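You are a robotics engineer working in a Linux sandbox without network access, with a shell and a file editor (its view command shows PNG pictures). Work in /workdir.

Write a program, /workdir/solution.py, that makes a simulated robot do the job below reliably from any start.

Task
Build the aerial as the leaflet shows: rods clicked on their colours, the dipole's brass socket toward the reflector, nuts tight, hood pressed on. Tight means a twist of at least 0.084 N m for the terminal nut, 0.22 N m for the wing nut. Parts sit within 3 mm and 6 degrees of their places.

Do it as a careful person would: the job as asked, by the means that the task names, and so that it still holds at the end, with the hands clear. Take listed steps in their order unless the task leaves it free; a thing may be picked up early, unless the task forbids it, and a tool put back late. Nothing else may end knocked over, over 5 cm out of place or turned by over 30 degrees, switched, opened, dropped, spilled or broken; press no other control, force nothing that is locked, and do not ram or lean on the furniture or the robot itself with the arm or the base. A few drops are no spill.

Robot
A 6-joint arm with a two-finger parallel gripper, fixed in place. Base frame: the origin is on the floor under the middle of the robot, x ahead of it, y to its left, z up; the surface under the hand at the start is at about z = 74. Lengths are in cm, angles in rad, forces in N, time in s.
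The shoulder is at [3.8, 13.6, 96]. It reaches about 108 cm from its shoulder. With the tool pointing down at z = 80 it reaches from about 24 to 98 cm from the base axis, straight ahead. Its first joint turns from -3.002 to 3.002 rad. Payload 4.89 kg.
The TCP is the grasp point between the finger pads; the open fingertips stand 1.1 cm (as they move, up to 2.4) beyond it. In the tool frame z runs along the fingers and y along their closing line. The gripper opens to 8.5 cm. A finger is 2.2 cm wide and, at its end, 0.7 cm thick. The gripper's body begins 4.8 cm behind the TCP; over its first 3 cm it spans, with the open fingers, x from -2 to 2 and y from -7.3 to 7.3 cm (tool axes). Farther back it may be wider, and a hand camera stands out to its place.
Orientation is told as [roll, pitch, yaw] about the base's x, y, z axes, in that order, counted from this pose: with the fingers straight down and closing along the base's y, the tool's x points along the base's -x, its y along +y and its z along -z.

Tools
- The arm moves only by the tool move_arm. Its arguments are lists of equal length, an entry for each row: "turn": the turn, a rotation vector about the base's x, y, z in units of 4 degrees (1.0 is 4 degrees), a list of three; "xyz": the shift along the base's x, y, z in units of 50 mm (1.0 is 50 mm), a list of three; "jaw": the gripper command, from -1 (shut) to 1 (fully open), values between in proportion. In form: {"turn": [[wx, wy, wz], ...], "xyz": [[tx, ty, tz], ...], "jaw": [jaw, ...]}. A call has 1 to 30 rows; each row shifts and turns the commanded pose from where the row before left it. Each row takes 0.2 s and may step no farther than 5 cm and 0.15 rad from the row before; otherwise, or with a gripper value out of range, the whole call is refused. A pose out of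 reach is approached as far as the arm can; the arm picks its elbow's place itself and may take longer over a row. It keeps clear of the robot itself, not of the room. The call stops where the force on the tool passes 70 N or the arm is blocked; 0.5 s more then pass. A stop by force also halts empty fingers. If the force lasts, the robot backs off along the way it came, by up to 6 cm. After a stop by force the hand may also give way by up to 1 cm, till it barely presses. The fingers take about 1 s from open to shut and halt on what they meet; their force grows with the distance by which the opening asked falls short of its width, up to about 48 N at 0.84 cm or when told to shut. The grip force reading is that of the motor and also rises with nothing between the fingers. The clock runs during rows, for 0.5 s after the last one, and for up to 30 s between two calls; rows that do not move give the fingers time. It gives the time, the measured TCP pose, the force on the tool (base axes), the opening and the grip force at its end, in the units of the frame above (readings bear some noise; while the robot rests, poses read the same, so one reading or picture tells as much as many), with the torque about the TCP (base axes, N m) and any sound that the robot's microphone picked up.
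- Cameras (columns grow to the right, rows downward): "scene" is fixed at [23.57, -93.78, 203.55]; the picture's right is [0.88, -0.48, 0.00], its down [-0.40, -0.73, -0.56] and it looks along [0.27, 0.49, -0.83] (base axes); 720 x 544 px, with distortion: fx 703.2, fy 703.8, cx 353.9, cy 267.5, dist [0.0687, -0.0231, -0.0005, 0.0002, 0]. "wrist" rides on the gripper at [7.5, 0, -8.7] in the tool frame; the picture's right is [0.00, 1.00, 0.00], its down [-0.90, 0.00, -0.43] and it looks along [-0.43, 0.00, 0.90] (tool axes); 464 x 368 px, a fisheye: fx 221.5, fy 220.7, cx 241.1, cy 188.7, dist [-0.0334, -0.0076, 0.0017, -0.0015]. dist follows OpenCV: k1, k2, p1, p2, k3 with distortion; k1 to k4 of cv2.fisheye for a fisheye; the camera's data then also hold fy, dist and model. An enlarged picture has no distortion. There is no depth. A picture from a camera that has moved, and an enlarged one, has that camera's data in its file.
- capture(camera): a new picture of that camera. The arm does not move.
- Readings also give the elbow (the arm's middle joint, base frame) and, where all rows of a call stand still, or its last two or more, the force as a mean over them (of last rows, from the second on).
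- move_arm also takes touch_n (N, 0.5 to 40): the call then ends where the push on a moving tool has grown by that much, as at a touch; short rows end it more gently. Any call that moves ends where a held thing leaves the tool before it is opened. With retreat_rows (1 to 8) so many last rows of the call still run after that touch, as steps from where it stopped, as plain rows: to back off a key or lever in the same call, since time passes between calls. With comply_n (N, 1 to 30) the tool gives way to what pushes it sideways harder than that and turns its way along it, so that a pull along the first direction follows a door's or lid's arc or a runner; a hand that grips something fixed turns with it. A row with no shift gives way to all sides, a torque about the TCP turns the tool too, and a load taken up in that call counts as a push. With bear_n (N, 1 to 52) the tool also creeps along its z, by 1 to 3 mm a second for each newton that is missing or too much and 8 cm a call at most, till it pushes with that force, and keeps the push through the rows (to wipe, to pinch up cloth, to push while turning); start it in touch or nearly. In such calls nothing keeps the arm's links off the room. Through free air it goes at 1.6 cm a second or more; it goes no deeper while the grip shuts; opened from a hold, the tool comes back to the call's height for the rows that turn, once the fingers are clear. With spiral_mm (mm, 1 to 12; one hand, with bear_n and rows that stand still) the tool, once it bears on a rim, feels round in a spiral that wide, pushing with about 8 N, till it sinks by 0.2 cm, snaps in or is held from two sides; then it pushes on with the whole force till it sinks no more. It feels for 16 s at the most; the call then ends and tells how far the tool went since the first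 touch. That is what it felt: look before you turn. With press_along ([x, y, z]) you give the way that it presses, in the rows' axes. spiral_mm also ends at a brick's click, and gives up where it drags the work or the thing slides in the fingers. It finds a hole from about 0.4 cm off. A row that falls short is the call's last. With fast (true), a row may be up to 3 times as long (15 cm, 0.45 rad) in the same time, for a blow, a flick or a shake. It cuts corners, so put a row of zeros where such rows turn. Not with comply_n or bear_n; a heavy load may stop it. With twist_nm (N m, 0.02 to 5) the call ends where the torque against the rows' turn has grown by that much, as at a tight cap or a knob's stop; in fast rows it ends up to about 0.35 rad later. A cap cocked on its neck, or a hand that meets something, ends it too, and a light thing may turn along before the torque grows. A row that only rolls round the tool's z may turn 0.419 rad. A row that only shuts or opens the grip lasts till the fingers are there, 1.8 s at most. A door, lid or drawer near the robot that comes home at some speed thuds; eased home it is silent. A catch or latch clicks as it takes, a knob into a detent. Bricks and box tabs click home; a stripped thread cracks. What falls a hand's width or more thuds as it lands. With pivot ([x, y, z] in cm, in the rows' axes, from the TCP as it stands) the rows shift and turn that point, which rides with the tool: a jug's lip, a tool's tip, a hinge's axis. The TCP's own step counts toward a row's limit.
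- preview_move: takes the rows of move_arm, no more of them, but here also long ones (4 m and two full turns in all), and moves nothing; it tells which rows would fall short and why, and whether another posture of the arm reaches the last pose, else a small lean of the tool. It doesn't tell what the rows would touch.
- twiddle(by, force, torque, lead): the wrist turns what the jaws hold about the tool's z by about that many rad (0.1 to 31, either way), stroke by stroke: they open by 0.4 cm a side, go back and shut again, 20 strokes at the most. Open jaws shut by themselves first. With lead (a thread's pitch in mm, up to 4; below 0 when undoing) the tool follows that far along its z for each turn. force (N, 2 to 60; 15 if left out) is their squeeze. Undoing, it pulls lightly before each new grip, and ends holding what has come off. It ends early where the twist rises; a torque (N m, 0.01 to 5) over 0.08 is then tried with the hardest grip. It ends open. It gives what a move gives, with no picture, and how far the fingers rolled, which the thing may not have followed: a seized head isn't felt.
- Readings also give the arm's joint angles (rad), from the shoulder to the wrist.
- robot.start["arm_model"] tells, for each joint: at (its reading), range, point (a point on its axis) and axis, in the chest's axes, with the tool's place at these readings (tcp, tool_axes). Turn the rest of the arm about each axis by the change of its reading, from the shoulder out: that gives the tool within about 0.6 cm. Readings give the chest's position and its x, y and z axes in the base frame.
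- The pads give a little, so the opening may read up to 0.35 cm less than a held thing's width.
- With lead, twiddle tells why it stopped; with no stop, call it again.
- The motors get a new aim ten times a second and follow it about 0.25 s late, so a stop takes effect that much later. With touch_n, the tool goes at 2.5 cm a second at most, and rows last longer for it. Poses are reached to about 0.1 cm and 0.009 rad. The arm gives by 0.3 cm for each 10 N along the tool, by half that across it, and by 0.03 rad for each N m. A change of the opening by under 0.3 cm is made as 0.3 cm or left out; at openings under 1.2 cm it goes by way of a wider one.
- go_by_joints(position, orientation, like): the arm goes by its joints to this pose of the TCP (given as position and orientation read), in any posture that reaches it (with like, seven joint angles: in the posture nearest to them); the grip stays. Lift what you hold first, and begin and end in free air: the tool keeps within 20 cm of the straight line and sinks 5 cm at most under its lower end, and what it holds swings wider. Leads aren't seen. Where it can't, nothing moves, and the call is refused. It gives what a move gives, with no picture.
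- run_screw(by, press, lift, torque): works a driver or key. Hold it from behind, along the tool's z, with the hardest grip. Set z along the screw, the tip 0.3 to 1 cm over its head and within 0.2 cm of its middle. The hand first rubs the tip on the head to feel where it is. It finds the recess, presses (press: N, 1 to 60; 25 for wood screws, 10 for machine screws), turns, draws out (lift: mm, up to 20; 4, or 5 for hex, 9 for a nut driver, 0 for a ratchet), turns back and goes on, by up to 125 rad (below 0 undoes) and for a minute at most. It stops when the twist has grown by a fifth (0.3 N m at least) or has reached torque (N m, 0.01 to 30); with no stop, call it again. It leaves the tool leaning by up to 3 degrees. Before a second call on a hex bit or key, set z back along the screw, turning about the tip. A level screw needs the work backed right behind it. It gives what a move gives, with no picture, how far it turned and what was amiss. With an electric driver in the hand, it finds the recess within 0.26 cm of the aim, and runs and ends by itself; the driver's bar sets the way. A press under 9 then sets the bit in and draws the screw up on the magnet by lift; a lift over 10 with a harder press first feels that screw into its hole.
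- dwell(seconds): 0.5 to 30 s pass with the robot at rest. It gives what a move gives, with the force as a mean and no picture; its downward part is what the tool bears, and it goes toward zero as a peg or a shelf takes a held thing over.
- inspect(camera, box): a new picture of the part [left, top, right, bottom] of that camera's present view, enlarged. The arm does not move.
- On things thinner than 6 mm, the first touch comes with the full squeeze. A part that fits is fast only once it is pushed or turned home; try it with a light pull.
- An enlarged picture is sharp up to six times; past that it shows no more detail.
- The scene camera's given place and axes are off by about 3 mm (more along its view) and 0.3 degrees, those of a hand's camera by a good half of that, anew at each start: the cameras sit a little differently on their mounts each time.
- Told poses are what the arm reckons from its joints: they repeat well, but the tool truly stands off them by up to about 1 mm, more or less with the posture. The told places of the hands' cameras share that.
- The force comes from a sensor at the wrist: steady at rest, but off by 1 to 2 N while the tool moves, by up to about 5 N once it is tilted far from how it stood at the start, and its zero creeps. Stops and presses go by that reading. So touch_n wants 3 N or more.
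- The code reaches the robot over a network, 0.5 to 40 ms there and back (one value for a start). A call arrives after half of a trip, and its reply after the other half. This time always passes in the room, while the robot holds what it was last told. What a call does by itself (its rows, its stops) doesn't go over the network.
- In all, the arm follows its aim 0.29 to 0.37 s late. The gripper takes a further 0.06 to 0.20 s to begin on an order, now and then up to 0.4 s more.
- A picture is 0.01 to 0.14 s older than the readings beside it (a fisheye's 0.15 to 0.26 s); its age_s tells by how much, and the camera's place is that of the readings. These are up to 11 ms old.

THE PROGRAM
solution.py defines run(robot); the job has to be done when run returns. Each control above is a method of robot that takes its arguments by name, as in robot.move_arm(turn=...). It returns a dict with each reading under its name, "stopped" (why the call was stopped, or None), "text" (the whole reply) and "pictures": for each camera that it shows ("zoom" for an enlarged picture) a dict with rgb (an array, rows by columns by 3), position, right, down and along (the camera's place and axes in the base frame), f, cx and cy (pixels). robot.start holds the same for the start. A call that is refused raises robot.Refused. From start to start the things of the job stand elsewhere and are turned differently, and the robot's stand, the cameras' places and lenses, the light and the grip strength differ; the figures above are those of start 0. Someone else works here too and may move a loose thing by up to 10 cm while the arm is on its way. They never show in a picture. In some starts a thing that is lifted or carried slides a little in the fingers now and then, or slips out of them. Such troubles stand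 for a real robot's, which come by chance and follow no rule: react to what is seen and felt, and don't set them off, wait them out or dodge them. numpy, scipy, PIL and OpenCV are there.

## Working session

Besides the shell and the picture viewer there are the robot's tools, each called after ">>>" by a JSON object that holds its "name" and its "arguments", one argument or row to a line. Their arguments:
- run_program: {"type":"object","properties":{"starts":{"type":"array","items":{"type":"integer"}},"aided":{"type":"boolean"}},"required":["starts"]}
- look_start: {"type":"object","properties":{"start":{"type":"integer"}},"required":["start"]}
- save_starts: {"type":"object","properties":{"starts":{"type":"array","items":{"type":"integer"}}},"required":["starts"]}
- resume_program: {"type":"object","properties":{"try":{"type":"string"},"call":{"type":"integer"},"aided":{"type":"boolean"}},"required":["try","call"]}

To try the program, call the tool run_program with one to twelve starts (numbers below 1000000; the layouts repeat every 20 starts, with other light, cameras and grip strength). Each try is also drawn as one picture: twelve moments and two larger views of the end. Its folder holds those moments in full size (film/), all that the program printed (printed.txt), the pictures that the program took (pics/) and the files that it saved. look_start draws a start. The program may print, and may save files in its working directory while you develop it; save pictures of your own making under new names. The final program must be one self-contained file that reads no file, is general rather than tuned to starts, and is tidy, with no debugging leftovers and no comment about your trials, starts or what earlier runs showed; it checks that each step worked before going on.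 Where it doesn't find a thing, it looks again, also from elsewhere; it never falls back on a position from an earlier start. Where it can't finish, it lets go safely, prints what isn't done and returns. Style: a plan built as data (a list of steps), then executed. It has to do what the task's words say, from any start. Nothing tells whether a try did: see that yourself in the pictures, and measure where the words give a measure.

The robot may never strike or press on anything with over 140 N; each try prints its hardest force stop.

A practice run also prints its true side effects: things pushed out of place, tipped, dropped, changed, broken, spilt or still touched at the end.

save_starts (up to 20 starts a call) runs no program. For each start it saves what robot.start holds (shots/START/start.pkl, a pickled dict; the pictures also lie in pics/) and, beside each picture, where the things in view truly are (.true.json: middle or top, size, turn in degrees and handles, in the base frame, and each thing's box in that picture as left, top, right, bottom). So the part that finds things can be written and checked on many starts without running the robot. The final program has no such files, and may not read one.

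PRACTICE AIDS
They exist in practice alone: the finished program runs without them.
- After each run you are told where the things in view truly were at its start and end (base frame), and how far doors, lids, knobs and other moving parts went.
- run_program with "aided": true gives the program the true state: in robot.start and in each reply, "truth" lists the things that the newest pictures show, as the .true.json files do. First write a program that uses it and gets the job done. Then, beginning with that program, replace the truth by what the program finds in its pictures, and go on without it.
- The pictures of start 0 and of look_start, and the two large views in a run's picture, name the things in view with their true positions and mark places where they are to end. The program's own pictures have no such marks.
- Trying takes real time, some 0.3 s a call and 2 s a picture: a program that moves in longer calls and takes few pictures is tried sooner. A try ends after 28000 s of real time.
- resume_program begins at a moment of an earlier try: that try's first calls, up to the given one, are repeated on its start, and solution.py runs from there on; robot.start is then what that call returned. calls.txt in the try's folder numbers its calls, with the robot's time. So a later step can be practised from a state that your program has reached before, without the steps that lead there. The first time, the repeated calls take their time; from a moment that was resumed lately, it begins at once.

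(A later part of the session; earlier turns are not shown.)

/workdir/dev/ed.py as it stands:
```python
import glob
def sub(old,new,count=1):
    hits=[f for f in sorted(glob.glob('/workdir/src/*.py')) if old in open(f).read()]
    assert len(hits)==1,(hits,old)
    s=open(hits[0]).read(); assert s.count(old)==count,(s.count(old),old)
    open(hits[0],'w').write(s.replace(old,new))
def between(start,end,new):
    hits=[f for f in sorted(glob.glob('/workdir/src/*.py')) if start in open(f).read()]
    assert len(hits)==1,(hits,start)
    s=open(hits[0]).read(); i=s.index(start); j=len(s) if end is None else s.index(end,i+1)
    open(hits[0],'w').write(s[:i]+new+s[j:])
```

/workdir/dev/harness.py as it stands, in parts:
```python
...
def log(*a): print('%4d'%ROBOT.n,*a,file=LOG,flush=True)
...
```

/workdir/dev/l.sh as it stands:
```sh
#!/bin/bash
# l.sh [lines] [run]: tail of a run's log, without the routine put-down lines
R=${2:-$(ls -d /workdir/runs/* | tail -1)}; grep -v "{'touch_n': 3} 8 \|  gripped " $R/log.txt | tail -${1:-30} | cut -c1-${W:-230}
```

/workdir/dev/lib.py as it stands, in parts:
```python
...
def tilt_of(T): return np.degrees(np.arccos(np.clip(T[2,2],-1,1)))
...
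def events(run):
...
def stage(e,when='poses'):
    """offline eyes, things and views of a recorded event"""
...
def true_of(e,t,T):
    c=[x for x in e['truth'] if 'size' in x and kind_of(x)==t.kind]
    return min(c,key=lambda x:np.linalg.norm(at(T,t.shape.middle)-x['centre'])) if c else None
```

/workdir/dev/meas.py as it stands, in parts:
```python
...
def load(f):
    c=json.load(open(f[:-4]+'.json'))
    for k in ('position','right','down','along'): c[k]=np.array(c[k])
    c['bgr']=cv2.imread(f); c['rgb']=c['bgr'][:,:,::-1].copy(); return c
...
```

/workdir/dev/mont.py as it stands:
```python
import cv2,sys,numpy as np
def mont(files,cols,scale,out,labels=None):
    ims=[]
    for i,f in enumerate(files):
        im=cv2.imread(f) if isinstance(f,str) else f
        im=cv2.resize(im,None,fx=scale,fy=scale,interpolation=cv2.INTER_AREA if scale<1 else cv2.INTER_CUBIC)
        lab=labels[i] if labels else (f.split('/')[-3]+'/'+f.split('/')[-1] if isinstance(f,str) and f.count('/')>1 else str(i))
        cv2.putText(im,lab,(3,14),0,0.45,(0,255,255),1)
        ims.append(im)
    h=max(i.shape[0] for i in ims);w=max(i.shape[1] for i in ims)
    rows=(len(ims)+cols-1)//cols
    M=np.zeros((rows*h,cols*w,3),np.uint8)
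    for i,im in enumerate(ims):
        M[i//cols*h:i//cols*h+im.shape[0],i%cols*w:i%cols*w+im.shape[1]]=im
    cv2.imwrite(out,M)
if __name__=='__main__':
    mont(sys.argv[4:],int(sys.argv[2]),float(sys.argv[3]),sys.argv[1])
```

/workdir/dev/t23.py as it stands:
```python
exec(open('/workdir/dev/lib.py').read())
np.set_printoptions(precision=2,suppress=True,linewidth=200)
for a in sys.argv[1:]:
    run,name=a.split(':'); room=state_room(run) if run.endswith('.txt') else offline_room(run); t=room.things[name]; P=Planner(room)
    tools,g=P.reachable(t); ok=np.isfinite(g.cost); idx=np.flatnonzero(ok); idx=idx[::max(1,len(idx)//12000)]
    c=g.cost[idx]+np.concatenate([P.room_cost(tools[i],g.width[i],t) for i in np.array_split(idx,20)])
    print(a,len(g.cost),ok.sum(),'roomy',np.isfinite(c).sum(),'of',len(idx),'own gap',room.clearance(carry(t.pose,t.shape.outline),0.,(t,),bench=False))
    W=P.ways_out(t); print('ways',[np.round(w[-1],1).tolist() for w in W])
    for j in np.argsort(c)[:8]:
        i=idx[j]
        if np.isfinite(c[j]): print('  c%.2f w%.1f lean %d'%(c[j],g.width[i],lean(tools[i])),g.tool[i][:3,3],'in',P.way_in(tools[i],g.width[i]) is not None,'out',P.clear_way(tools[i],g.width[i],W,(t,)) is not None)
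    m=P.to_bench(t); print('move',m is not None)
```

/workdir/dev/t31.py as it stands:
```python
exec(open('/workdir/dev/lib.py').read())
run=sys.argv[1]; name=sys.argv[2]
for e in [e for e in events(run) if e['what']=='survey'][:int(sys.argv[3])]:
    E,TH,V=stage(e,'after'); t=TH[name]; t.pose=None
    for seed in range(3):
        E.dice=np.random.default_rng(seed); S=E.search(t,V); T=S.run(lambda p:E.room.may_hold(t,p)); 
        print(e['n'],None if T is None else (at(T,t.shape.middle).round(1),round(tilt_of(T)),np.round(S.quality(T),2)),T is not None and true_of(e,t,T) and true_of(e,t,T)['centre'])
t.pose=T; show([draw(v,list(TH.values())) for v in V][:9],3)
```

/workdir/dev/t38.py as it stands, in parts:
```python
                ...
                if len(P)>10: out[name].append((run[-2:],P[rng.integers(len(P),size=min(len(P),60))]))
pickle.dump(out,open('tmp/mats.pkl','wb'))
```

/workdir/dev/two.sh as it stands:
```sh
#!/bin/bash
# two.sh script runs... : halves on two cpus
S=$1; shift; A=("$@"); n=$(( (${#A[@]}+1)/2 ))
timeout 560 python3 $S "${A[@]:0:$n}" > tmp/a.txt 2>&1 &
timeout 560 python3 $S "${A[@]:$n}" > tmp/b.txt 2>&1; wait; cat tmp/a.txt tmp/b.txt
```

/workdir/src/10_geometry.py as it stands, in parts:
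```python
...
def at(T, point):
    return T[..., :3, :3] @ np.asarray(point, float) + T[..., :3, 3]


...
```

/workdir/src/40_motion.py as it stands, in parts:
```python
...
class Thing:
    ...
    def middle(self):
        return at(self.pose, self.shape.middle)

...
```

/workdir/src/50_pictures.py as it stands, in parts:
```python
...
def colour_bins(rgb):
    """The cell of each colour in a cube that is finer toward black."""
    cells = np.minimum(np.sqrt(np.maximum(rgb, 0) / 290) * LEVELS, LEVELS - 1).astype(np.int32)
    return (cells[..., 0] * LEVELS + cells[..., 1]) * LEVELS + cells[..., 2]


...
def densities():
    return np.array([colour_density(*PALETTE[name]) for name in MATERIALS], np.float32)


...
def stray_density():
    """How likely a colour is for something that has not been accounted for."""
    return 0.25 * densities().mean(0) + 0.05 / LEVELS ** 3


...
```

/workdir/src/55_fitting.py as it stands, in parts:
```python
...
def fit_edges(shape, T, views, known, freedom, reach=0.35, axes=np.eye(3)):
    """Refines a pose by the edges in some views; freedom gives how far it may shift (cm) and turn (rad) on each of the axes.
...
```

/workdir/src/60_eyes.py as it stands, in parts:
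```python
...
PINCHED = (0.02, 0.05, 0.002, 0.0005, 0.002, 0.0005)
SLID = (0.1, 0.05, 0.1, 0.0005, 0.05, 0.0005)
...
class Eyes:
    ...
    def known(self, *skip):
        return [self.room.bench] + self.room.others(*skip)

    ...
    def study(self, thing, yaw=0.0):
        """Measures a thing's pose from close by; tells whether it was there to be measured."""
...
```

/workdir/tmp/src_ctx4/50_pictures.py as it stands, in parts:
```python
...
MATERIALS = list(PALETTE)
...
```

```bash
cd /workdir && python3 - <<'E'
import sys; sys.path.insert(0,'/workdir/dev')
from ed import *
between('PALETTE = {','MATERIALS = list','''PALETTE = {
    "bench": (0.1, (18, 34, 27), (40, 67, 57), (54, 87, 75), (69, 104, 91), (108, 146, 130)),
    "red": (0.3, (20, 3, 2), (58, 7, 6), (140, 29, 23), (163, 42, 38), (183, 80, 75)),
    "orange": (0.35, (31, 9, 2), (73, 30, 5), (164, 84, 22), (191, 99, 33), (198, 125, 67)),
    "yellow": (0.4, (26, 20, 1), (70, 60, 3), (160, 146, 16), (190, 173, 34), (203, 189, 80)),
    "green": (0.25, (2, 15, 3), (6, 48, 11), (25, 103, 37), (44, 126, 56), (76, 148, 85)),
    "blue": (0.28, (1, 3, 10), (4, 16, 46), (23, 58, 124), (40, 77, 150), (72, 104, 166)),
    "navy": (0.16, (2, 6, 12), (9, 20, 33), (23, 41, 61), (36, 56, 81), (56, 75, 98)),
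    "black": (0.1, (2, 3, 3), (5, 7, 6), (16, 18, 18), (44, 48, 46), (105, 113, 107)),
    "brass": (0.42, (9, 8, 0), (31, 32, 3), (95, 71, 7), (200, 173, 47), (255, 225, 69)),
    "wood": (0.16, (26, 21, 9), (69, 56, 31), (125, 105, 66), (155, 133, 87), (190, 160, 107)),
    "grey": (0.16, (17, 23, 21), (35, 42, 40), (101, 110, 109), (132, 141, 140), (178, 186, 184)),
    "metal": (0.26, (15, 24, 23), (60, 73, 71), (122, 134, 129), (214, 225, 218), (238, 251, 246)),
    "paper": (0.16, (16, 25, 28), (66, 70, 62), (146, 155, 141), (175, 181, 164), (203, 208, 192)),
    "circuit": (0.22, (6, 29, 12), (18, 68, 34), (30, 92, 49), (52, 114, 70), (67, 135, 86)),
    "core": (0.5, (2, 3, 1), (6, 7, 4), (42, 22, 15), (123, 63, 32), (195, 113, 58)),
}
''')
E
cat > dev/t40.py <<'E'
exec(open('/workdir/dev/lib.py').read())
out=pickle.load(open('tmp/mats.pkl','rb')); Dn=densities()
for name in MATERIALS:
    s=''
    for other in MATERIALS:
        if other==name: continue
        fr=[]
        for r,P in out[name]:
            b=colour_bins(P); l=Dn[MATERIALS.index(other),b]; e=Dn[MATERIALS.index(name),b]+stray_density()[b]; fr.append(((l-e)/(l+e)).mean())
        if np.percentile(fr,99)>-.2: s+=' %s %.2f/%.2f'%(other,np.mean(fr),np.percentile(fr,99))
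    print(name,s)
E
timeout 100 python3 dev/t40.py; timeout 300 python3 dev/t31.py runs/039_start68 "wing nut" 3
```

```text
bench 
red 
orange  brass -0.93/-0.16 core -0.78/0.47
yellow  brass -0.58/0.32
green 
blue 
navy  grey -0.97/-0.18 metal -0.95/0.13 paper -0.96/0.07
black  brass -0.97/0.16 core -0.83/0.53
brass  yellow -0.46/0.27
wood 
grey  black -0.67/0.11 metal -0.49/-0.02 paper -0.72/0.10
metal  bench -0.90/-0.10 black -0.76/0.19 grey -0.27/0.26 paper -0.31/0.59
paper  grey -0.64/0.01 metal -0.58/0.16
circuit 
core  black -0.50/0.55
238 (array([ 61.9, -62.6,  74.7]), 130, array([0.46, 3.19])) [62.2, -62.6, 74.6]
238 (array([ 61.9, -62.6,  74.6]), 125, array([0.45, 3.32])) [62.2, -62.6, 74.6]
238 (array([ 61.9, -62.6,  74.6]), 125, array([0.45, 3.18])) [62.2, -62.6, 74.6]
268 (array([ 61.8, -62.7,  74.7]), 128, array([0.42, 3.32])) [62.2, -62.6, 74.6]
268 (array([ 61.9, -62.6,  74.6]), 120, array([0.39, 3.43])) [62.2, -62.6, 74.6]
268 (array([ 61.9, -62.6,  74.6]), 119, array([0.4 , 3.34])) [62.2, -62.6, 74.6]
298 (array([ 62. , -62.4,  74.6]), 121, array([0.47, 3.38])) [62.2, -62.6, 74.6]
298 (array([ 61.8, -62.5,  74.6]), 123, array([0.51, 3.13])) [62.2, -62.6, 74.6]
298 (array([ 61.8, -62.5,  74.6]), 125, array([0.5 , 3.15])) [62.2, -62.6, 74.6]
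```

```bash
cd /workdir && cat > dev/t41.py <<'E'
exec(open('/workdir/dev/lib.py').read())
np.set_printoptions(precision=2,suppress=True,floatmode='fixed',sign=' ')
for run in sys.argv[1:]:
    for e in events(run):
        if e['what']!='in_hand' or None in e['files']: continue
        E,TH,V=stage(e,'poses'); t=TH[e['name']]; tool=V[0].tool; T=tool@e['arg'][0]; tr=true_of(e,t,T); sh=t.shape; known=E.known(t); A=tool[:3,:3]
        if not tr: continue
        err=lambda T:(at(T,sh.middle)-tr['centre'])@A
        near,share=fit_edges(sh,T,V,known,PINCHED,0.15,A); far,better=max((fit_edges(sh,T,V,known,SLID,r,A) for r in(.5,1.2)),key=lambda f:f[1])
        if np.linalg.norm(err(near))>.3 or abs(tilt_of(near)-tr['tilt'])>4 or better>share+.08:
            print(run[-2:],e['n'],'%-10s'%t.name,'near',err(near),'%3d %.2f'%(tilt_of(near)-tr['tilt'],share),'far',err(far),'%3d %.2f'%(tilt_of(far)-tr['tilt'],better),'TAKEN'*(better>share+.22),flush=True)
E
timeout 550 dev/two.sh dev/t41.py runs/037_start6? runs/039_start6? runs/039_start70; grep -c in_hand runs/03[79]*/log.txt
```

```text
Traceback (most recent call last):
  File "/workdir/dev/t41.py", line 11, in <module>
    print(run[-2:],e['n'],'%-10s'%t.name,'near',err(near),'%3d %.2f'%(tilt_of(near)-tr['tilt'],share),'far',err(far),'%3d %.2f'%(tilt_of(far)-tr['tilt'],better),'TAKEN'*(better>share+.22),flush=True)
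                                                                                                                                                                 ~~~~~~~^^~~~~~~~~~~~~~~~~~
TypeError: can't multiply sequence by non-int of type 'numpy.bool'
Traceback (most recent call last):
  File "/workdir/dev/t41.py", line 11, in <module>
    print(run[-2:],e['n'],'%-10s'%t.name,'near',err(near),'%3d %.2f'%(tilt_of(near)-tr['tilt'],share),'far',err(far),'%3d %.2f'%(tilt_of(far)-tr['tilt'],better),'TAKEN'*(better>share+.22),flush=True)
                                                                                                                                                                 ~~~~~~~^^~~~~~~~~~~~~~~~~~
TypeError: can't multiply sequence by non-int of type 'numpy.bool'
runs/037_start62/log.txt:22
runs/037_start63/log.txt:6
runs/037_start66/log.txt:20
runs/037_start69/log.txt:31
runs/039_start61/log.txt:2
runs/039_start64/log.txt:23
runs/039_start65/log.txt:24
runs/039_start67/log.txt:19
runs/039_start68/log.txt:3
runs/039_start70/log.txt:13
```

```bash
cd /workdir && sed -i "s/'TAKEN'\*(better>share+.22)/'TAKEN'*int(better>share+.22)/" dev/t41.py; timeout 550 dev/two.sh dev/t41.py runs/037_start6? runs/039_start6? runs/039_start70
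```

```text
62 419 red rod    near [ 0.14  0.03  0.05]   0 0.77 far [ 0.22  0.04 -0.05]   0 0.86 
62 441 yellow rod near [-0.17  0.08  0.02]   0 0.58 far [-0.12  0.08 -0.10]   1 0.74 
62 558 wing nut   near [ 0.12  0.08 -0.00]   0 0.50 far [ 0.04  0.08  0.12]   0 0.64 
62 836 second nut near [ 0.12 -0.04  0.06]   0 0.59 far [ 0.22 -0.04 -0.08]   0 0.92 TAKEN
62 1003 orange rod near [ 0.14  0.05  0.00]   0 0.70 far [ 0.25  0.05 -0.11]   0 0.80 
62 1025 orange rod near [ 0.07  0.11 -0.00]   0 0.38 far [ 0.27  0.14 -0.16]   0 0.49 
62 1057 yellow rod near [-0.34  0.01  0.04]   0 0.38 far [-0.20 -0.04 -0.21]   1 0.44 
62 1079 yellow rod near [ 0.07  0.09  0.03]   0 0.38 far [ 0.02  0.08  0.14]   1 0.47 
62 1110 green rod  near [ 0.13  0.16 -0.04]   0 0.40 far [ 0.19  0.16 -0.11]   3 0.52 
63 116 yellow rod near [ 0.03 -0.11  0.07]  -4 0.48 far [ 0.08 -0.11 -0.00]   3 0.48 
63 192 reflector  near [-0.04 -0.14  0.04]   0 0.63 far [-0.07 -0.14  0.17]   2 0.73 
63 237 wing nut   near [ 0.06 -0.07  0.05]   0 0.47 far [-0.02 -0.07  0.17]   0 0.60 
66 92 red rod    near [ 0.14 -0.01 -0.09]  -2 0.61 far [ 0.03 -0.01  0.06]  -1 0.88 TAKEN
66 131 green rod  near [-0.15  0.07  0.03]   0 0.48 far [-0.03  0.14 -0.16]   0 0.58 
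66 196 wing nut   near [-0.05  0.00  0.06]   0 0.42 far [-0.14  0.00  0.18]   0 0.54 
66 332 balun      near [ 0.11  0.00 -0.28]   0 0.39 far [-0.09  0.00 -0.00]   0 0.61 TAKEN
66 377 first nut  near [ 0.08  0.11 -0.09]  -1 0.58 far [ 0.03  0.11  0.01]   0 0.89 TAKEN
66 399 first nut  near [-0.07  0.02 -0.05]   0 0.71 far [-0.03  0.02 -0.13]   0 0.80 
66 510 second nut near [ 0.12  0.13 -0.05]   0 0.72 far [ 0.08  0.13  0.03]   0 0.82 
66 630 hood       near [-0.01  0.01 -0.17]  -4 0.54 far [-0.06 -0.00 -0.01]  -2 0.75 
66 668 red rod    near [ 0.00 -0.08 -0.03]   0 0.39 far [ 0.04 -0.09 -0.08]   4 0.52 
66 703 orange rod near [ 0.12 -0.06 -0.07]   0 0.64 far [ 0.02 -0.06  0.07]   0 0.73 
66 725 orange rod near [ 0.03 -0.02  0.07]   0 0.39 far [ 0.07 -0.02  0.02]   4 0.50 
66 850 blue rod   near [-0.03  0.04 -0.02]   0 0.44 far [-0.12  0.04  0.16]   1 0.55 
69 114 red rod    near [ 0.05  0.01 -0.02]   0 0.75 far [ 0.01  0.01  0.03]   0 0.83 
69 201 wing nut   near [-0.09  0.01  0.06]   0 0.48 far [-0.18  0.01  0.18]   0 0.62 
69 390 first nut  near [-0.22  0.13  0.04]   0 0.57 far [-0.05  0.13  0.13]  13 0.66 
69 412 first nut  near [-0.06  0.01 -0.06]   0 0.68 far [-0.00  0.01 -0.15]   0 0.79 
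69 487 second nut near [-0.11  0.11  0.12]   0 0.73 far [-0.06  0.11  0.05]   0 0.89 
69 651 second nut near [-0.01  0.07 -0.08]  -1 0.78 far [-0.04  0.07 -0.04]   0 0.94 
69 773 hood       near [-0.09  0.03  0.05]   0 0.55 far [-0.09  0.03 -0.01]   0 0.76 
69 805 red rod    near [ 0.08 -0.02 -0.37]   0 0.39 far [ 0.12 -0.01 -0.17]   3 0.45 
69 865 orange rod near [-0.02  0.03  0.00]   0 0.36 far [ 0.22  0.06 -0.24]   5 0.49 
69 897 yellow rod near [-0.13  0.04 -0.07]   0 0.53 far [-0.24  0.04  0.11]  -1 0.61 
69 934 yellow rod near [ 0.08  0.01 -0.06]   0 0.38 far [-0.08  0.01 -0.28]   1 0.53 
69 994 yellow rod near [-0.20  0.08  0.07]   0 0.43 far [-0.05  0.08 -0.17]   0 0.52 
69 1016 yellow rod near [-0.10  0.06 -1.03]   0 0.37 far [ 0.34  0.08 -0.54]   4 0.50 
69 1095 green rod  near [-0.08  0.04  0.04]   0 0.41 far [-0.22  0.04  0.21]   0 0.63 
69 1131 green rod  near [-0.11  0.06  0.01]   0 0.46 far [-0.24  0.06  0.20]   0 0.60 
69 1182 green rod  near [-0.00 -0.03 -0.03]   0 0.33 far [-0.15 -0.03 -0.10]  -7 0.42 
69 1259 blue rod   near [-0.18  0.02  0.03]  -2 0.37 far [-0.07  0.03 -0.18]  -1 0.55 
64 182 wing nut   near [ 0.07 -0.02  0.11]   0 0.51 far [-0.04 -0.05  0.30]   0 0.66 
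64 204 wing nut   near [ 0.03 -0.05 -0.01]   0 0.45 far [-0.08 -0.05  0.16]   0 0.56 
64 352 first nut  near [-0.15 -0.06 -0.08]   0 0.72 far [-0.07 -0.07 -0.21]   0 0.85 
64 880 red rod    near [ 0.12 -0.01  0.03]   0 0.38 far [ 0.04 -0.00  0.18]   0 0.48 
64 934 orange rod near [ 0.09 -0.12  0.01]   0 0.33 far [ 0.11 -0.07  0.07]   3 0.44 
64 965 yellow rod near [-0.05  0.01  0.04]   0 0.42 far [ 0.01  0.01  0.02]  -5 0.50 
64 1008 yellow rod near [ 0.03 -0.09 -0.03]   0 0.38 far [-0.04 -0.08  0.13]   0 0.46 
64 1040 green rod  near [ 0.05  0.01  0.05]   0 0.34 far [ 0.22  0.02 -0.07]   2 0.47 
64 1073 blue rod   near [ 0.00 -0.08 -0.01]   0 0.50 far [-0.08 -0.08  0.13]  -2 0.62 
64 1094 blue rod   near [-0.06  0.00  0.07]   0 0.65 far [ 0.00  0.00  0.14]   5 0.79 
64 1115 blue rod   near [ 0.13 -0.07  0.03]   0 0.37 far [ 0.04 -0.06  0.20]   0 0.48 
65 92 red rod    near [-0.01  0.10  0.13]   0 0.53 far [ 0.03  0.10  0.04]   0 0.73 
65 114 reflector  near [-0.20  0.12 -0.35]  -3 0.36 far [-0.06  0.12 -0.06]   0 0.67 TAKEN
65 141 wing nut   near [-0.16  0.08 -0.04]   6 0.47 far [-0.15  0.07  0.01]   2 0.49 
65 163 wing nut   near [ 0.00 -0.07 -0.02]   0 0.48 far [-0.09 -0.07  0.12]   0 0.57 
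65 185 wing nut   near [-0.06  0.04  0.02]   0 0.47 far [-0.15  0.04  0.15]   0 0.58 
65 282 dipole     near [-0.00 -0.03  0.05]   0 0.31 far [-0.07  0.01 -0.04]   1 0.41 
65 343 first nut  near [-0.10  0.16 -0.00]   0 0.50 far [-0.00  0.16 -0.07]   3 0.60 
65 365 first nut  near [-0.10  0.04 -0.03]   0 0.63 far [-0.04  0.04 -0.11]   0 0.79 
65 445 second nut near [-0.07  0.02  0.08]   0 0.61 far [-0.03  0.10  0.01]   0 0.70 
65 579 hood       near [-0.07  0.10 -0.05]   0 0.64 far [-0.06  0.10 -0.03]   0 0.76 
65 710 yellow rod near [-0.27  0.05 -0.04]   0 0.35 far [-0.17  0.04 -0.08]  -8 0.45 
65 813 green rod  near [ 0.03  0.11 -0.04]   0 0.38 far [ 0.08  0.11 -0.17]   3 0.52 
65 916 blue rod   near [-0.15  0.15 -0.69]   0 0.30 far [ 0.37  0.17 -0.44]   7 0.44 
65 959 blue rod   near [-0.00  0.08  0.01]   0 0.39 far [ 0.22  0.09 -0.26]   6 0.52 
67 92 red rod    near [ 0.05 -0.01 -0.02]   0 0.68 far [ 0.02 -0.00  0.05]   0 0.80 
67 157 blue rod   near [ 0.10 -0.05 -0.05]   0 0.69 far [ 0.07 -0.05  0.01]   0 0.80 
67 245 wing nut   near [-0.06 -0.09  0.05]   0 0.46 far [-0.13 -0.08  0.16]   0 0.57 
67 378 balun      near [ 0.00 -0.10 -0.15]   0 0.36 far [-0.10 -0.10  0.06]   0 0.65 TAKEN
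67 400 first nut  near [-0.16  0.01 -0.01]   0 0.59 far [-0.03  0.00 -0.11]   3 0.68 
67 506 second nut near [-0.19 -0.03  0.07]   0 0.48 far [-0.03 -0.02 -0.06]   4 0.70 TAKEN
67 658 red rod    near [ 0.01 -0.03 -0.04]   0 0.40 far [ 0.27 -0.15 -0.27]   5 0.54 
67 750 orange rod near [-0.04 -0.07  0.04]   0 0.38 far [ 0.25 -0.16 -0.25]   5 0.54 
67 782 yellow rod near [ 0.03 -0.06 -0.04]   0 0.37 far [-0.03 -0.05  0.10]   2 0.45 
67 814 green rod  near [-0.07 -0.09 -0.01]  -1 0.48 far [-0.01 -0.09 -0.13]  -1 0.57 
68 158 reflector  near [ 0.84 -0.00 -0.04]   0 0.57 far [ 0.22 -0.00 -0.11]   1 0.73 
70 159 wing nut   near [-0.16 -0.04  0.11]   0 0.24 far [-0.06 -0.06  0.32]   0 0.68 TAKEN
70 180 wing nut   near [ 0.05 -0.10  0.05]   0 0.44 far [-0.07 -0.10  0.23]   0 0.59 
70 356 first nut  near [-0.05 -0.07  0.01]   0 0.68 far [-0.10 -0.07  0.10]   0 0.88 
70 378 first nut  near [-0.01 -0.10 -0.04]   0 0.63 far [ 0.03 -0.10 -0.09]   0 0.72 
70 468 hood       near [ 0.04 -0.10 -0.00]   0 0.58 far [ 0.03 -0.10  0.02]   0 0.69 
```

```bash
cd /workdir && cat > dev/t42.py <<'E'
# offline replay of recorded studies: t42.py [kinds=a,b] runs...
exec(open('/workdir/dev/lib.py').read())
np.set_printoptions(precision=2,suppress=True,floatmode='fixed',sign=' ')
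kinds=os.environ.get('K','').split(',') if os.environ.get('K') else None
class A: 
    aim=np.eye(4)
    def spread(s): pass
    def travel(s,T): pass
for run in sys.argv[1:]:
    EV=[e for e in events(run) if e['what']=='study' and len(e['files'])==6 and None not in e['files']]; n=bad=0
    for e in EV:
        E,TH,V=stage(e,'poses'); t=TH[e['name']]
        if kinds and t.kind not in kinds: continue
        tr=true_of(e,t,t.pose)
        if not tr or np.linalg.norm(t.middle()-tr['centre'])>1.5: continue
        it=iter(V); E.arm=A(); E.viewpoints=lambda *a:np.array([np.eye(4)]*3); E.view=lambda *a:next(it)
        r=E.study(t); n+=1; old=e['after'][t.name]
        f=lambda T:'lost' if T is None else '%s %3d'%(at(T,t.shape.middle)-tr['centre'],tilt_of(T)-tr['tilt'])
        if kinds or t.pose is None or np.linalg.norm(t.middle()-tr['centre'])>.3 or abs(tilt_of(t.pose)-tr['tilt'])>5: bad+=1; print(run[-2:],e['n'],'%-10s'%t.name,r,'new',f(t.pose),'old',f(old),tr['tilt'],flush=True)
    print(run[-2:],'n',n,'shown',bad,flush=True)
E
K=reflector timeout 550 dev/two.sh dev/t42.py runs/037_start6? runs/039_start6? runs/039_start70
```

```text
62 499 reflector  True new [-0.07  0.13 -0.00]   0 old [-0.07  0.13 -0.00]   0 0
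62 n 1 shown 1
63 145 reflector  True new [-0.05 -0.12  0.00]   0 old [ 0.30 -0.12  0.25]  37 0
63 161 reflector  True new [-0.03 -0.10  0.00]   0 old [ 0.39  0.53  0.21]  39 0
63 177 reflector  True new [-0.02 -0.17 -0.00]   0 old [-0.02 -0.17 -0.00]   0 0
63 n 3 shown 3
66 138 reflector  True new [ 0.10  0.05 -0.10]   0 old [ 0.10  0.05 -0.10]   0 10
66 n 1 shown 1
69 143 reflector  True new [ 0.08 -0.02  0.00]   0 old [ 0.08 -0.02  0.00]   0 0
69 n 1 shown 1
61 100 reflector  True new [ 0.10  0.04  0.00]   0 old [ 0.10  0.04  0.00]   0 0
61 n 1 shown 1
64 144 reflector  True new [-0.12 -0.09 -0.01]   0 old [-0.12 -0.10 -0.01]   0 0
64 n 1 shown 1
65 99 reflector  True new [ 0.10  0.04 -0.04]   0 old [ 0.10  0.04 -0.04]   0 0
65 n 1 shown 1
67 163 reflector  True new [ 0.04 -0.01 -0.06]   0 old [ 0.04 -0.01 -0.06]   0 0
67 n 1 shown 1
68 122 reflector  True new [-0.12 -0.02 -0.00]   0 old [-0.12 -0.02 -0.00]   0 0
68 143 reflector  True new [-0.16 -0.00 -0.00]   0 old [-0.76  0.41 -0.00]   0 0
68 n 2 shown 2
70 122 reflector  True new [-0.07 -0.10 -0.00]   0 old [-0.07 -0.10 -0.00]   0 0
70 n 1 shown 1
```

```bash
cd /workdir && mkdir -p tmp/snap && (timeout 1500 dev/two.sh dev/t42.py runs/037_start6? runs/039_start6? runs/039_start70 > tmp/t42.out 2>&1 &) ; sleep 3; grep -n "stroke\|brought\|SETB\|snap\|pop" runs/039_start64/log.txt | sed -n '1,75p' | cut -c1-170; cat dev/t32.py
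```

```text
9:  87 SETBACK the red rod has moved op [None, 4.04, 4.04, None]
27: 162   brought reflector [-0.01 -0.02 0.15]
39: 207   brought wing nut [0.04 0.07 0.77]
41: 216   stroke wing nut [0.13 0.07 -0.08] [-2.8 -1.7 0.3] []
42: 221   stroke wing nut [0.06 -0.01 0.00] [2.7 -0.5 0.1] []
43: 226   stroke wing nut [0.06 0.02 -0.01] [2.7 0.4 -0.6] []
44: 231   stroke wing nut [0.06 0.00 -0.01] [2.5 -1.3 -0.8] []
45: 236   stroke wing nut [0.03 0.04 -0.01] [2.0 0.0 0.1] []
46: 241   stroke wing nut [0.03 0.01 0.04] [-0.1 -0.3 0.4] []
47: 246   stroke wing nut [0.08 -0.01 0.00] [2.1 -1.0 -0.9] []
48: 251   stroke wing nut [0.03 0.01 -0.03] [1.9 -0.7 0.8] []
49: 256   stroke wing nut [0.03 0.03 0.00] [2.3 -0.1 -0.6] []
50: 261   stroke wing nut [0.04 0.01 -0.01] [2.2 -0.8 0.1] []
51: 266   stroke wing nut [0.07 0.01 0.04] [1.0 0.0 0.3] []
52: 276   stroke wing nut [0.03 0.03 0.05] [-0.8 -1.2 0.6] [0.01 -0.01 0.42 0.46 0.51]
60: 299   brought dipole [0.02 0.01 0.26]
62: 311     move_arm {} 2 p [56.27 -0.09 84.52] F [-6.6 2.1 28.9] M [0.05 0.21 0.11] op 0.0  heard: snap
69: 332   brought balun [0.02 0.00 0.22]
81: 376   brought first nut [-0.02 0.01 0.65]
84: 388   stroke first nut [0.17 0.23 -0.01] [3.6 5.3 2.2] [0.40 0.41 0.42]
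96: 432   brought second nut [-0.03 -0.04 0.65]
98: 450   stroke second nut [-0.07 -0.03 -0.03] [-3.5 0.1 3.6] [0.09 0.09 0.08 0.07 0.04 0.03 0.02 0.03 0.04]
99: 497   stroke second nut [-0.03 -0.02 -0.03] [-1.4 -4.0 1.0] [0.03 0.06 0.05 0.05 0.06 0.04 0.07 0.06 0.05 0.04 0.05 0.04 0.06 0.06 0.06 0.06 0.03 0.05 0.06 0.05 0.05 
100: 545   stroke second nut [0.00 -0.02 -0.04] [-0.9 -0.5 1.0] [0.02 -0.02 0.00 -0.01 0.00 -0.01 -0.02 -0.01 0.00 -0.01 0.00 -0.02 0.01 0.00 -0.01 -0.03 0.00 0.01 -0.02 
101: 592   stroke second nut [-0.05 -0.04 -0.04] [-3.1 -3.3 1.5] [0.01 0.03 0.03 0.03 0.04 0.02 0.01 0.04 0.02 0.02 0.02 0.03 0.02 0.03 0.03 0.02 0.04 0.02 0.02 0.03 0.02
102: 640   stroke second nut [-0.04 -0.04 -0.02] [-0.7 -0.4 0.5] [0.01 0.02 0.01 0.00 -0.02 0.01 0.00 -0.02 0.02 0.01 0.01 -0.02 0.01 0.00 -0.01 -0.01 0.00 0.00 0.00 0.01
103: 687   stroke second nut [0.02 -0.01 -0.04] [0.3 -1.2 0.2] [0.02 0.02 0.01 0.01 0.00 0.04 0.02 0.01 0.03 0.02 0.03 0.01 0.01 0.00 0.03 0.02 0.01 0.02 0.03 0.02 0.04 0
104: 734   stroke second nut [-0.01 -0.01 -0.02] [-0.6 -0.1 0.0] [0.01 0.00 0.01 -0.01 0.00 0.01 -0.01 0.01 -0.02 0.00 0.01 0.00 0.00 -0.01 0.00 0.02 0.01 -0.01 0.00 0.02
105: 782   stroke second nut [-0.02 -0.04 -0.02] [-0.3 0.2 0.2] [0.01 0.02 0.00 0.00 0.01 0.02 0.02 0.01 0.01 0.01 0.00 0.00 0.04 0.03 0.02 0.03 0.01 0.03 0.03 0.04 0.01 
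106: 800   stroke second nut [0.05 -0.02 0.01] [-0.2 -3.8 0.9] [-0.01 0.01 -0.01 0.01 0.03 0.05 0.10 0.10 0.06 0.02 -0.04 0.07 0.10 0.13]
115: 827   brought hood [0.03 -0.06 0.19]
117: 840     move_arm {} 2 p [56.36 -0.12 86.93] F [-4.6 1.7 32.3] M [0.12 0.26 -0.07] op 0.0  heard: snap
118: 841     move_arm {} 3 p [56.27 -0.12 89.31] F [0.2 0.2 0.8] M [-0.04 0.06 0.03] op 0.0  heard: pop
131: 883   brought red rod [0.03 0.03 0.22]
133: 894     move_arm {} 2 p [56.24 -6.56 84.22] F [-5.0 2.0 25.1] M [0.09 0.29 0.06] op 0.0  heard: snap
146: 937   brought orange rod [0.02 -0.03 0.44]
148: 947     move_arm {} 2 p [56.28 -12.09 84.21] F [-4.2 -0.4 19.4] M [0.14 0.17 0.05] op 0.0  heard: snap
166:1011   brought yellow rod [0.03 -0.01 0.19]
168:1022     move_arm {} 2 p [56.23 -17.55 84.22] F [-5.1 2.8 23.0] M [0.11 0.02 0.04] op 0.0  heard: snap
176:1043   brought green rod [0.02 -0.01 0.40]
178:1055     move_arm {} 2 p [56.23 -23.14 84.19] F [-5.5 2.1 27.5] M [0.13 0.23 0.06] op 0.0  heard: snap
196:1118   brought blue rod [-0.02 -0.05 0.09]
198:1131     move_arm {} 2 p [56.24 -28.56 84.20] F [-6.2 5.0 31.2] M [0.19 0.11 0.06] op 0.0  heard: snap
exec(open('/workdir/dev/lib.py').read().replace("open(f).read()+","open(f).read().replace('[2, 2, 0.07, 0.002, 0.002,','[2, 2, *PRIOR,')+"))
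for run in sys.argv[1:]:
    ev=[e for e in events(run) if e['what']=='study' and len(e['shots'])==6 and e['result']][:4]; s=run[-2:]
    for PRIOR in ((.07,.002,.002),(.015,.0005,.0005)):
        E,TH,views=replay(run,'00'); V=[v for v in views(22,ev[0]['n']-1)][-18:]; jig=TH['jig']; jig.pose=pose(np.r_[jig.pose[:2,3],74],rot(swing_onto(jig.pose[:3,2],Z))@jig.pose[:3,:3])
        for v in V: v.adjust(pose(),E.gains)
        C=fit_mount(jig,V,E.known(jig),E.gains); s+='\n   %s %s C%s'%(jig.pose[:3,3].round(2).tolist(),jig.pose[2,:2].round(4),C[:3,3].round(2))
        for e in ev:
            e['C']=C; E2,T2,W=stage(e,'after'); t=T2[e['name']]; T,sh=fit_edges(t.shape,t.pose,W[1::2],E2.known(t),LOOSE); s+=' | %.2f sh%.2f'%(lowest(t.shape,T),sh)
    print(s,flush=True)
```

```bash
cd /workdir && for r in runs/036* runs/037* runs/038* runs/039*; do python3 - $r <<'E'
import sys,re
L=[l for l in open(sys.argv[1]+'/log.txt') if ' stroke ' in l and 'wing' not in l]
for name in('first','second'):
    S=[l for l in L if name in l]
    if not S: continue
    tw=[re.findall(r'\[([^\]]*)\]',l)[2].split() for l in S]; z=[re.findall(r'\[([^\]]*)\]',l)[0].split()[2] for l in S]
    print(sys.argv[1][5:],name,len(S),'n',[len(t) for t in tw],'max',[max(map(float,t)) if t else '' for t in tw][:-1],'last',' '.join(tw[-1][-22:]).replace('0.','.'))
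E
done
```

```text
037_start62 first 9 n [0, 0, 0, 0, 0, 0, 0, 0, 4] max ['', '', '', '', '', '', '', ''] last .10 .12 .14 .18
037_start62 second 9 n [0, 0, 0, 0, 0, 0, 0, 0, 7] max ['', '', '', '', '', '', '', ''] last .02 .03 .06 .09 .11 .13 .18
037_start66 first 9 n [0, 0, 0, 0, 0, 0, 0, 0, 3] max ['', '', '', '', '', '', '', ''] last .16 .14 .21
037_start66 second 9 n [25, 0, 0, 0, 0, 0, 0, 0, 3] max [0.06, '', '', '', '', '', '', ''] last .14 .12 .17
037_start69 first 9 n [0, 0, 0, 0, 0, 0, 0, 0, 4] max ['', '', '', '', '', '', '', ''] last .08 .13 .21 .24
037_start69 second 9 n [24, 0, 0, 0, 0, 0, 0, 0, 5] max [0.06, '', '', '', '', '', '', ''] last .07 .10 .15 .19 .19
039_start64 first 1 n [3] max [] last .40 .41 .42
039_start64 second 9 n [9, 43, 44, 43, 44, 43, 43, 44, 14] max [0.09, 0.14, 0.05, 0.1, 0.07, 0.04, 0.05, 0.09] last -.01 .01 -.01 .01 .03 .05 .10 .10 .06 .02 -.04 .07 .10 .13
039_start65 first 9 n [0, 0, 0, 0, 0, 0, 0, 0, 4] max ['', '', '', '', '', '', '', ''] last .10 .12 .16 .17
039_start65 second 9 n [0, 0, 0, 0, 0, 0, 0, 0, 3] max ['', '', '', '', '', '', '', ''] last .11 .13 .16
039_start67 first 9 n [0, 0, 10, 0, 0, 0, 0, 0, 3] max ['', '', 0.04, '', '', '', '', ''] last .15 .16 .17
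039_start67 second 9 n [24, 0, 0, 0, 0, 0, 0, 0, 3] max [0.04, '', '', '', '', '', '', ''] last .13 .13 .17
039_start70 first 1 n [3] max [] last .46 .47 .47
039_start70 second 1 n [3] max [] last .14 .13 .12
```

```bash
cd /workdir && grep -n '"hood"' src/20_shapes.py; W=200 dev/l.sh 30 runs/039_start70; timeout 200 python3 dev/t23.py runs/039_start70/state_09.txt:hood; cat tmp/t42.out
```

```text
218:    "hood": Shape([box("grey", both(2.1), both(3.7), (0, 2.9), 0.03)], spacing=0.7),
224:         "first nut": (0, -2.1, 8.16), "second nut": (0, 2.1, 8.16), "hood": (0, 0, 7.6),
 426 pick second nut w1.32 lean 0/0 hold [0.00 0.00 2.39] out [0.0 0.0 3.0] to [58.4 -0.1 82.1] tilt 0
 434   in_hand second nut near [0.14 -0.06 0.00][-0.0 -0.0 -0.0] 0.73 far [0.16 -0.06 -0.01][-0.0 -0.1 -0.0] 0.78 ERR [-0.06 -0.08 0.01] tilt 0/0
 436     move_arm {'touch_n': 5} 7 p [58.56 -0.01 85.93] F [0.6 0.5 0.2] M [-0.08 0.11 0.02] op 1.3 stopped in row 6: touch 
 437   brought second nut [-0.03 -0.02 0.61]
 439     move_arm {'bear_n': 4} 16 p [58.42 -0.07 85.89] F [-7.3 -1.3 5.6] M [-0.12 0.27 0.02] op 1.19  
 449   stroke second nut [0.00 -0.03 -0.02] [1.4 1.6 2.8] [0.14 0.13 0.12]
 451 === done True screw_on second nut t 634.6 cpu 50
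 460 study hood True [68.8 -13.8 75.4] tilt 0 lift -0.01 ERR [-0.01 -0.02 0.04] tilt 0/0
 460 pick hood w4.20 lean 0/0 hold [-0.00 -0.00 2.12] out [0.0 0.0 3.0] to [56.3 -0.1 81.5] tilt 0
 468   in_hand hood near [-0.01 -0.08 0.00][-0.0 -0.1 0.0] 0.58 far [-0.01 -0.07 0.03][0.0 -1.1 -0.0] 0.69 ERR [-0.04 -0.10 0.00] tilt 0/0
 470     move_arm {'touch_n': 5} 14 p [56.26 -0.05 85.26] F [1.1 0.7 0.4] M [-0.09 0.18 0.00] op 4.21 stopped in row 14: touch 
 471   brought hood [0.06 -0.00 0.18]
 477     move_arm {'touch_n': 3} 13 p [56.31 -0.09 87.09] F [0.9 -0.1 0.7] M [0.02 0.13 -0.02] op 0.0 stopped in row 6: touch 
 490 SETBACK the hood does not click op [0.0, 0.0, 0.0, 0.0]
 499 study hood True [56.3 -0.1 83.1] tilt 0 lift 7.65 ERR [-0.01 -0.09 -0.08] tilt 0/0
 499 SETBACK there is no way to grip the hood op [None, 8.53, None, None]
 508 study hood True [56.3 -0.1 83.1] tilt 0 lift 7.67 ERR [-0.00 -0.08 -0.06] tilt 0/0
 508 SETBACK there is no way to grip the hood op [None, 8.53, None, None]
 517 study hood True [56.3 -0.1 83.1] tilt 0 lift 7.64 ERR [-0.00 -0.06 -0.09] tilt 0/0
 517 SETBACK there is no way to grip the hood op [None, 8.53, None, None]
 526 study hood True [56.3 -0.1 83.1] tilt 1 lift 7.60 ERR [-0.00 -0.07 -0.09] tilt 1/0
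 526 SETBACK there is no way to grip the hood op [None, 8.53, None, None]
 535 study hood True [56.3 -0.1 83.1] tilt 0 lift 7.63 ERR [-0.01 -0.09 -0.09] tilt 0/0
 535 SETBACK there is no way to grip the hood op [None, 8.53, None, None]
 544 study hood True [56.3 -0.1 83.1] tilt 0 lift 7.63 ERR [-0.01 -0.08 -0.09] tilt 0/0
 544 SETBACK there is no way to grip the hood op [None, 8.53, None, None]
 553 study hood True [56.3 -0.1 83.1] tilt 0 lift 7.61 ERR [-0.00 -0.08 -0.11] tilt 1/0
 553 SETBACK there is no way to grip the hood op [None, 8.53, None, None]
 553 === done False click_on hood t 901.3 cpu 590
 553 FAILED click_on hood
runs/039_start70/state_09.txt:hood 37196 32677 roomy 13158 of 16339 own gap -0.2986598202593229
ways []
  c0.26 w4.2 lean 0 [-0.    0.29  3.57] in True out False
  c0.26 w4.2 lean 0 [ 0.   -0.29  3.57] in True out False
  c0.27 w4.2 lean 0 [-0.    0.    3.37] in True out False
  c0.28 w4.2 lean 5 [ 0.   -0.14  3.46] in True out False
  c0.28 w4.2 lean 5 [-0.    0.16  3.49] in True out False
  c0.28 w4.2 lean 9 [-0.    0.3   3.54] in True out False
  c0.28 w4.2 lean 4 [-0.    0.44  3.44] in True out False
  c0.28 w4.2 lean 10 [ 0.   -0.3   3.54] in True out False
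move False
```

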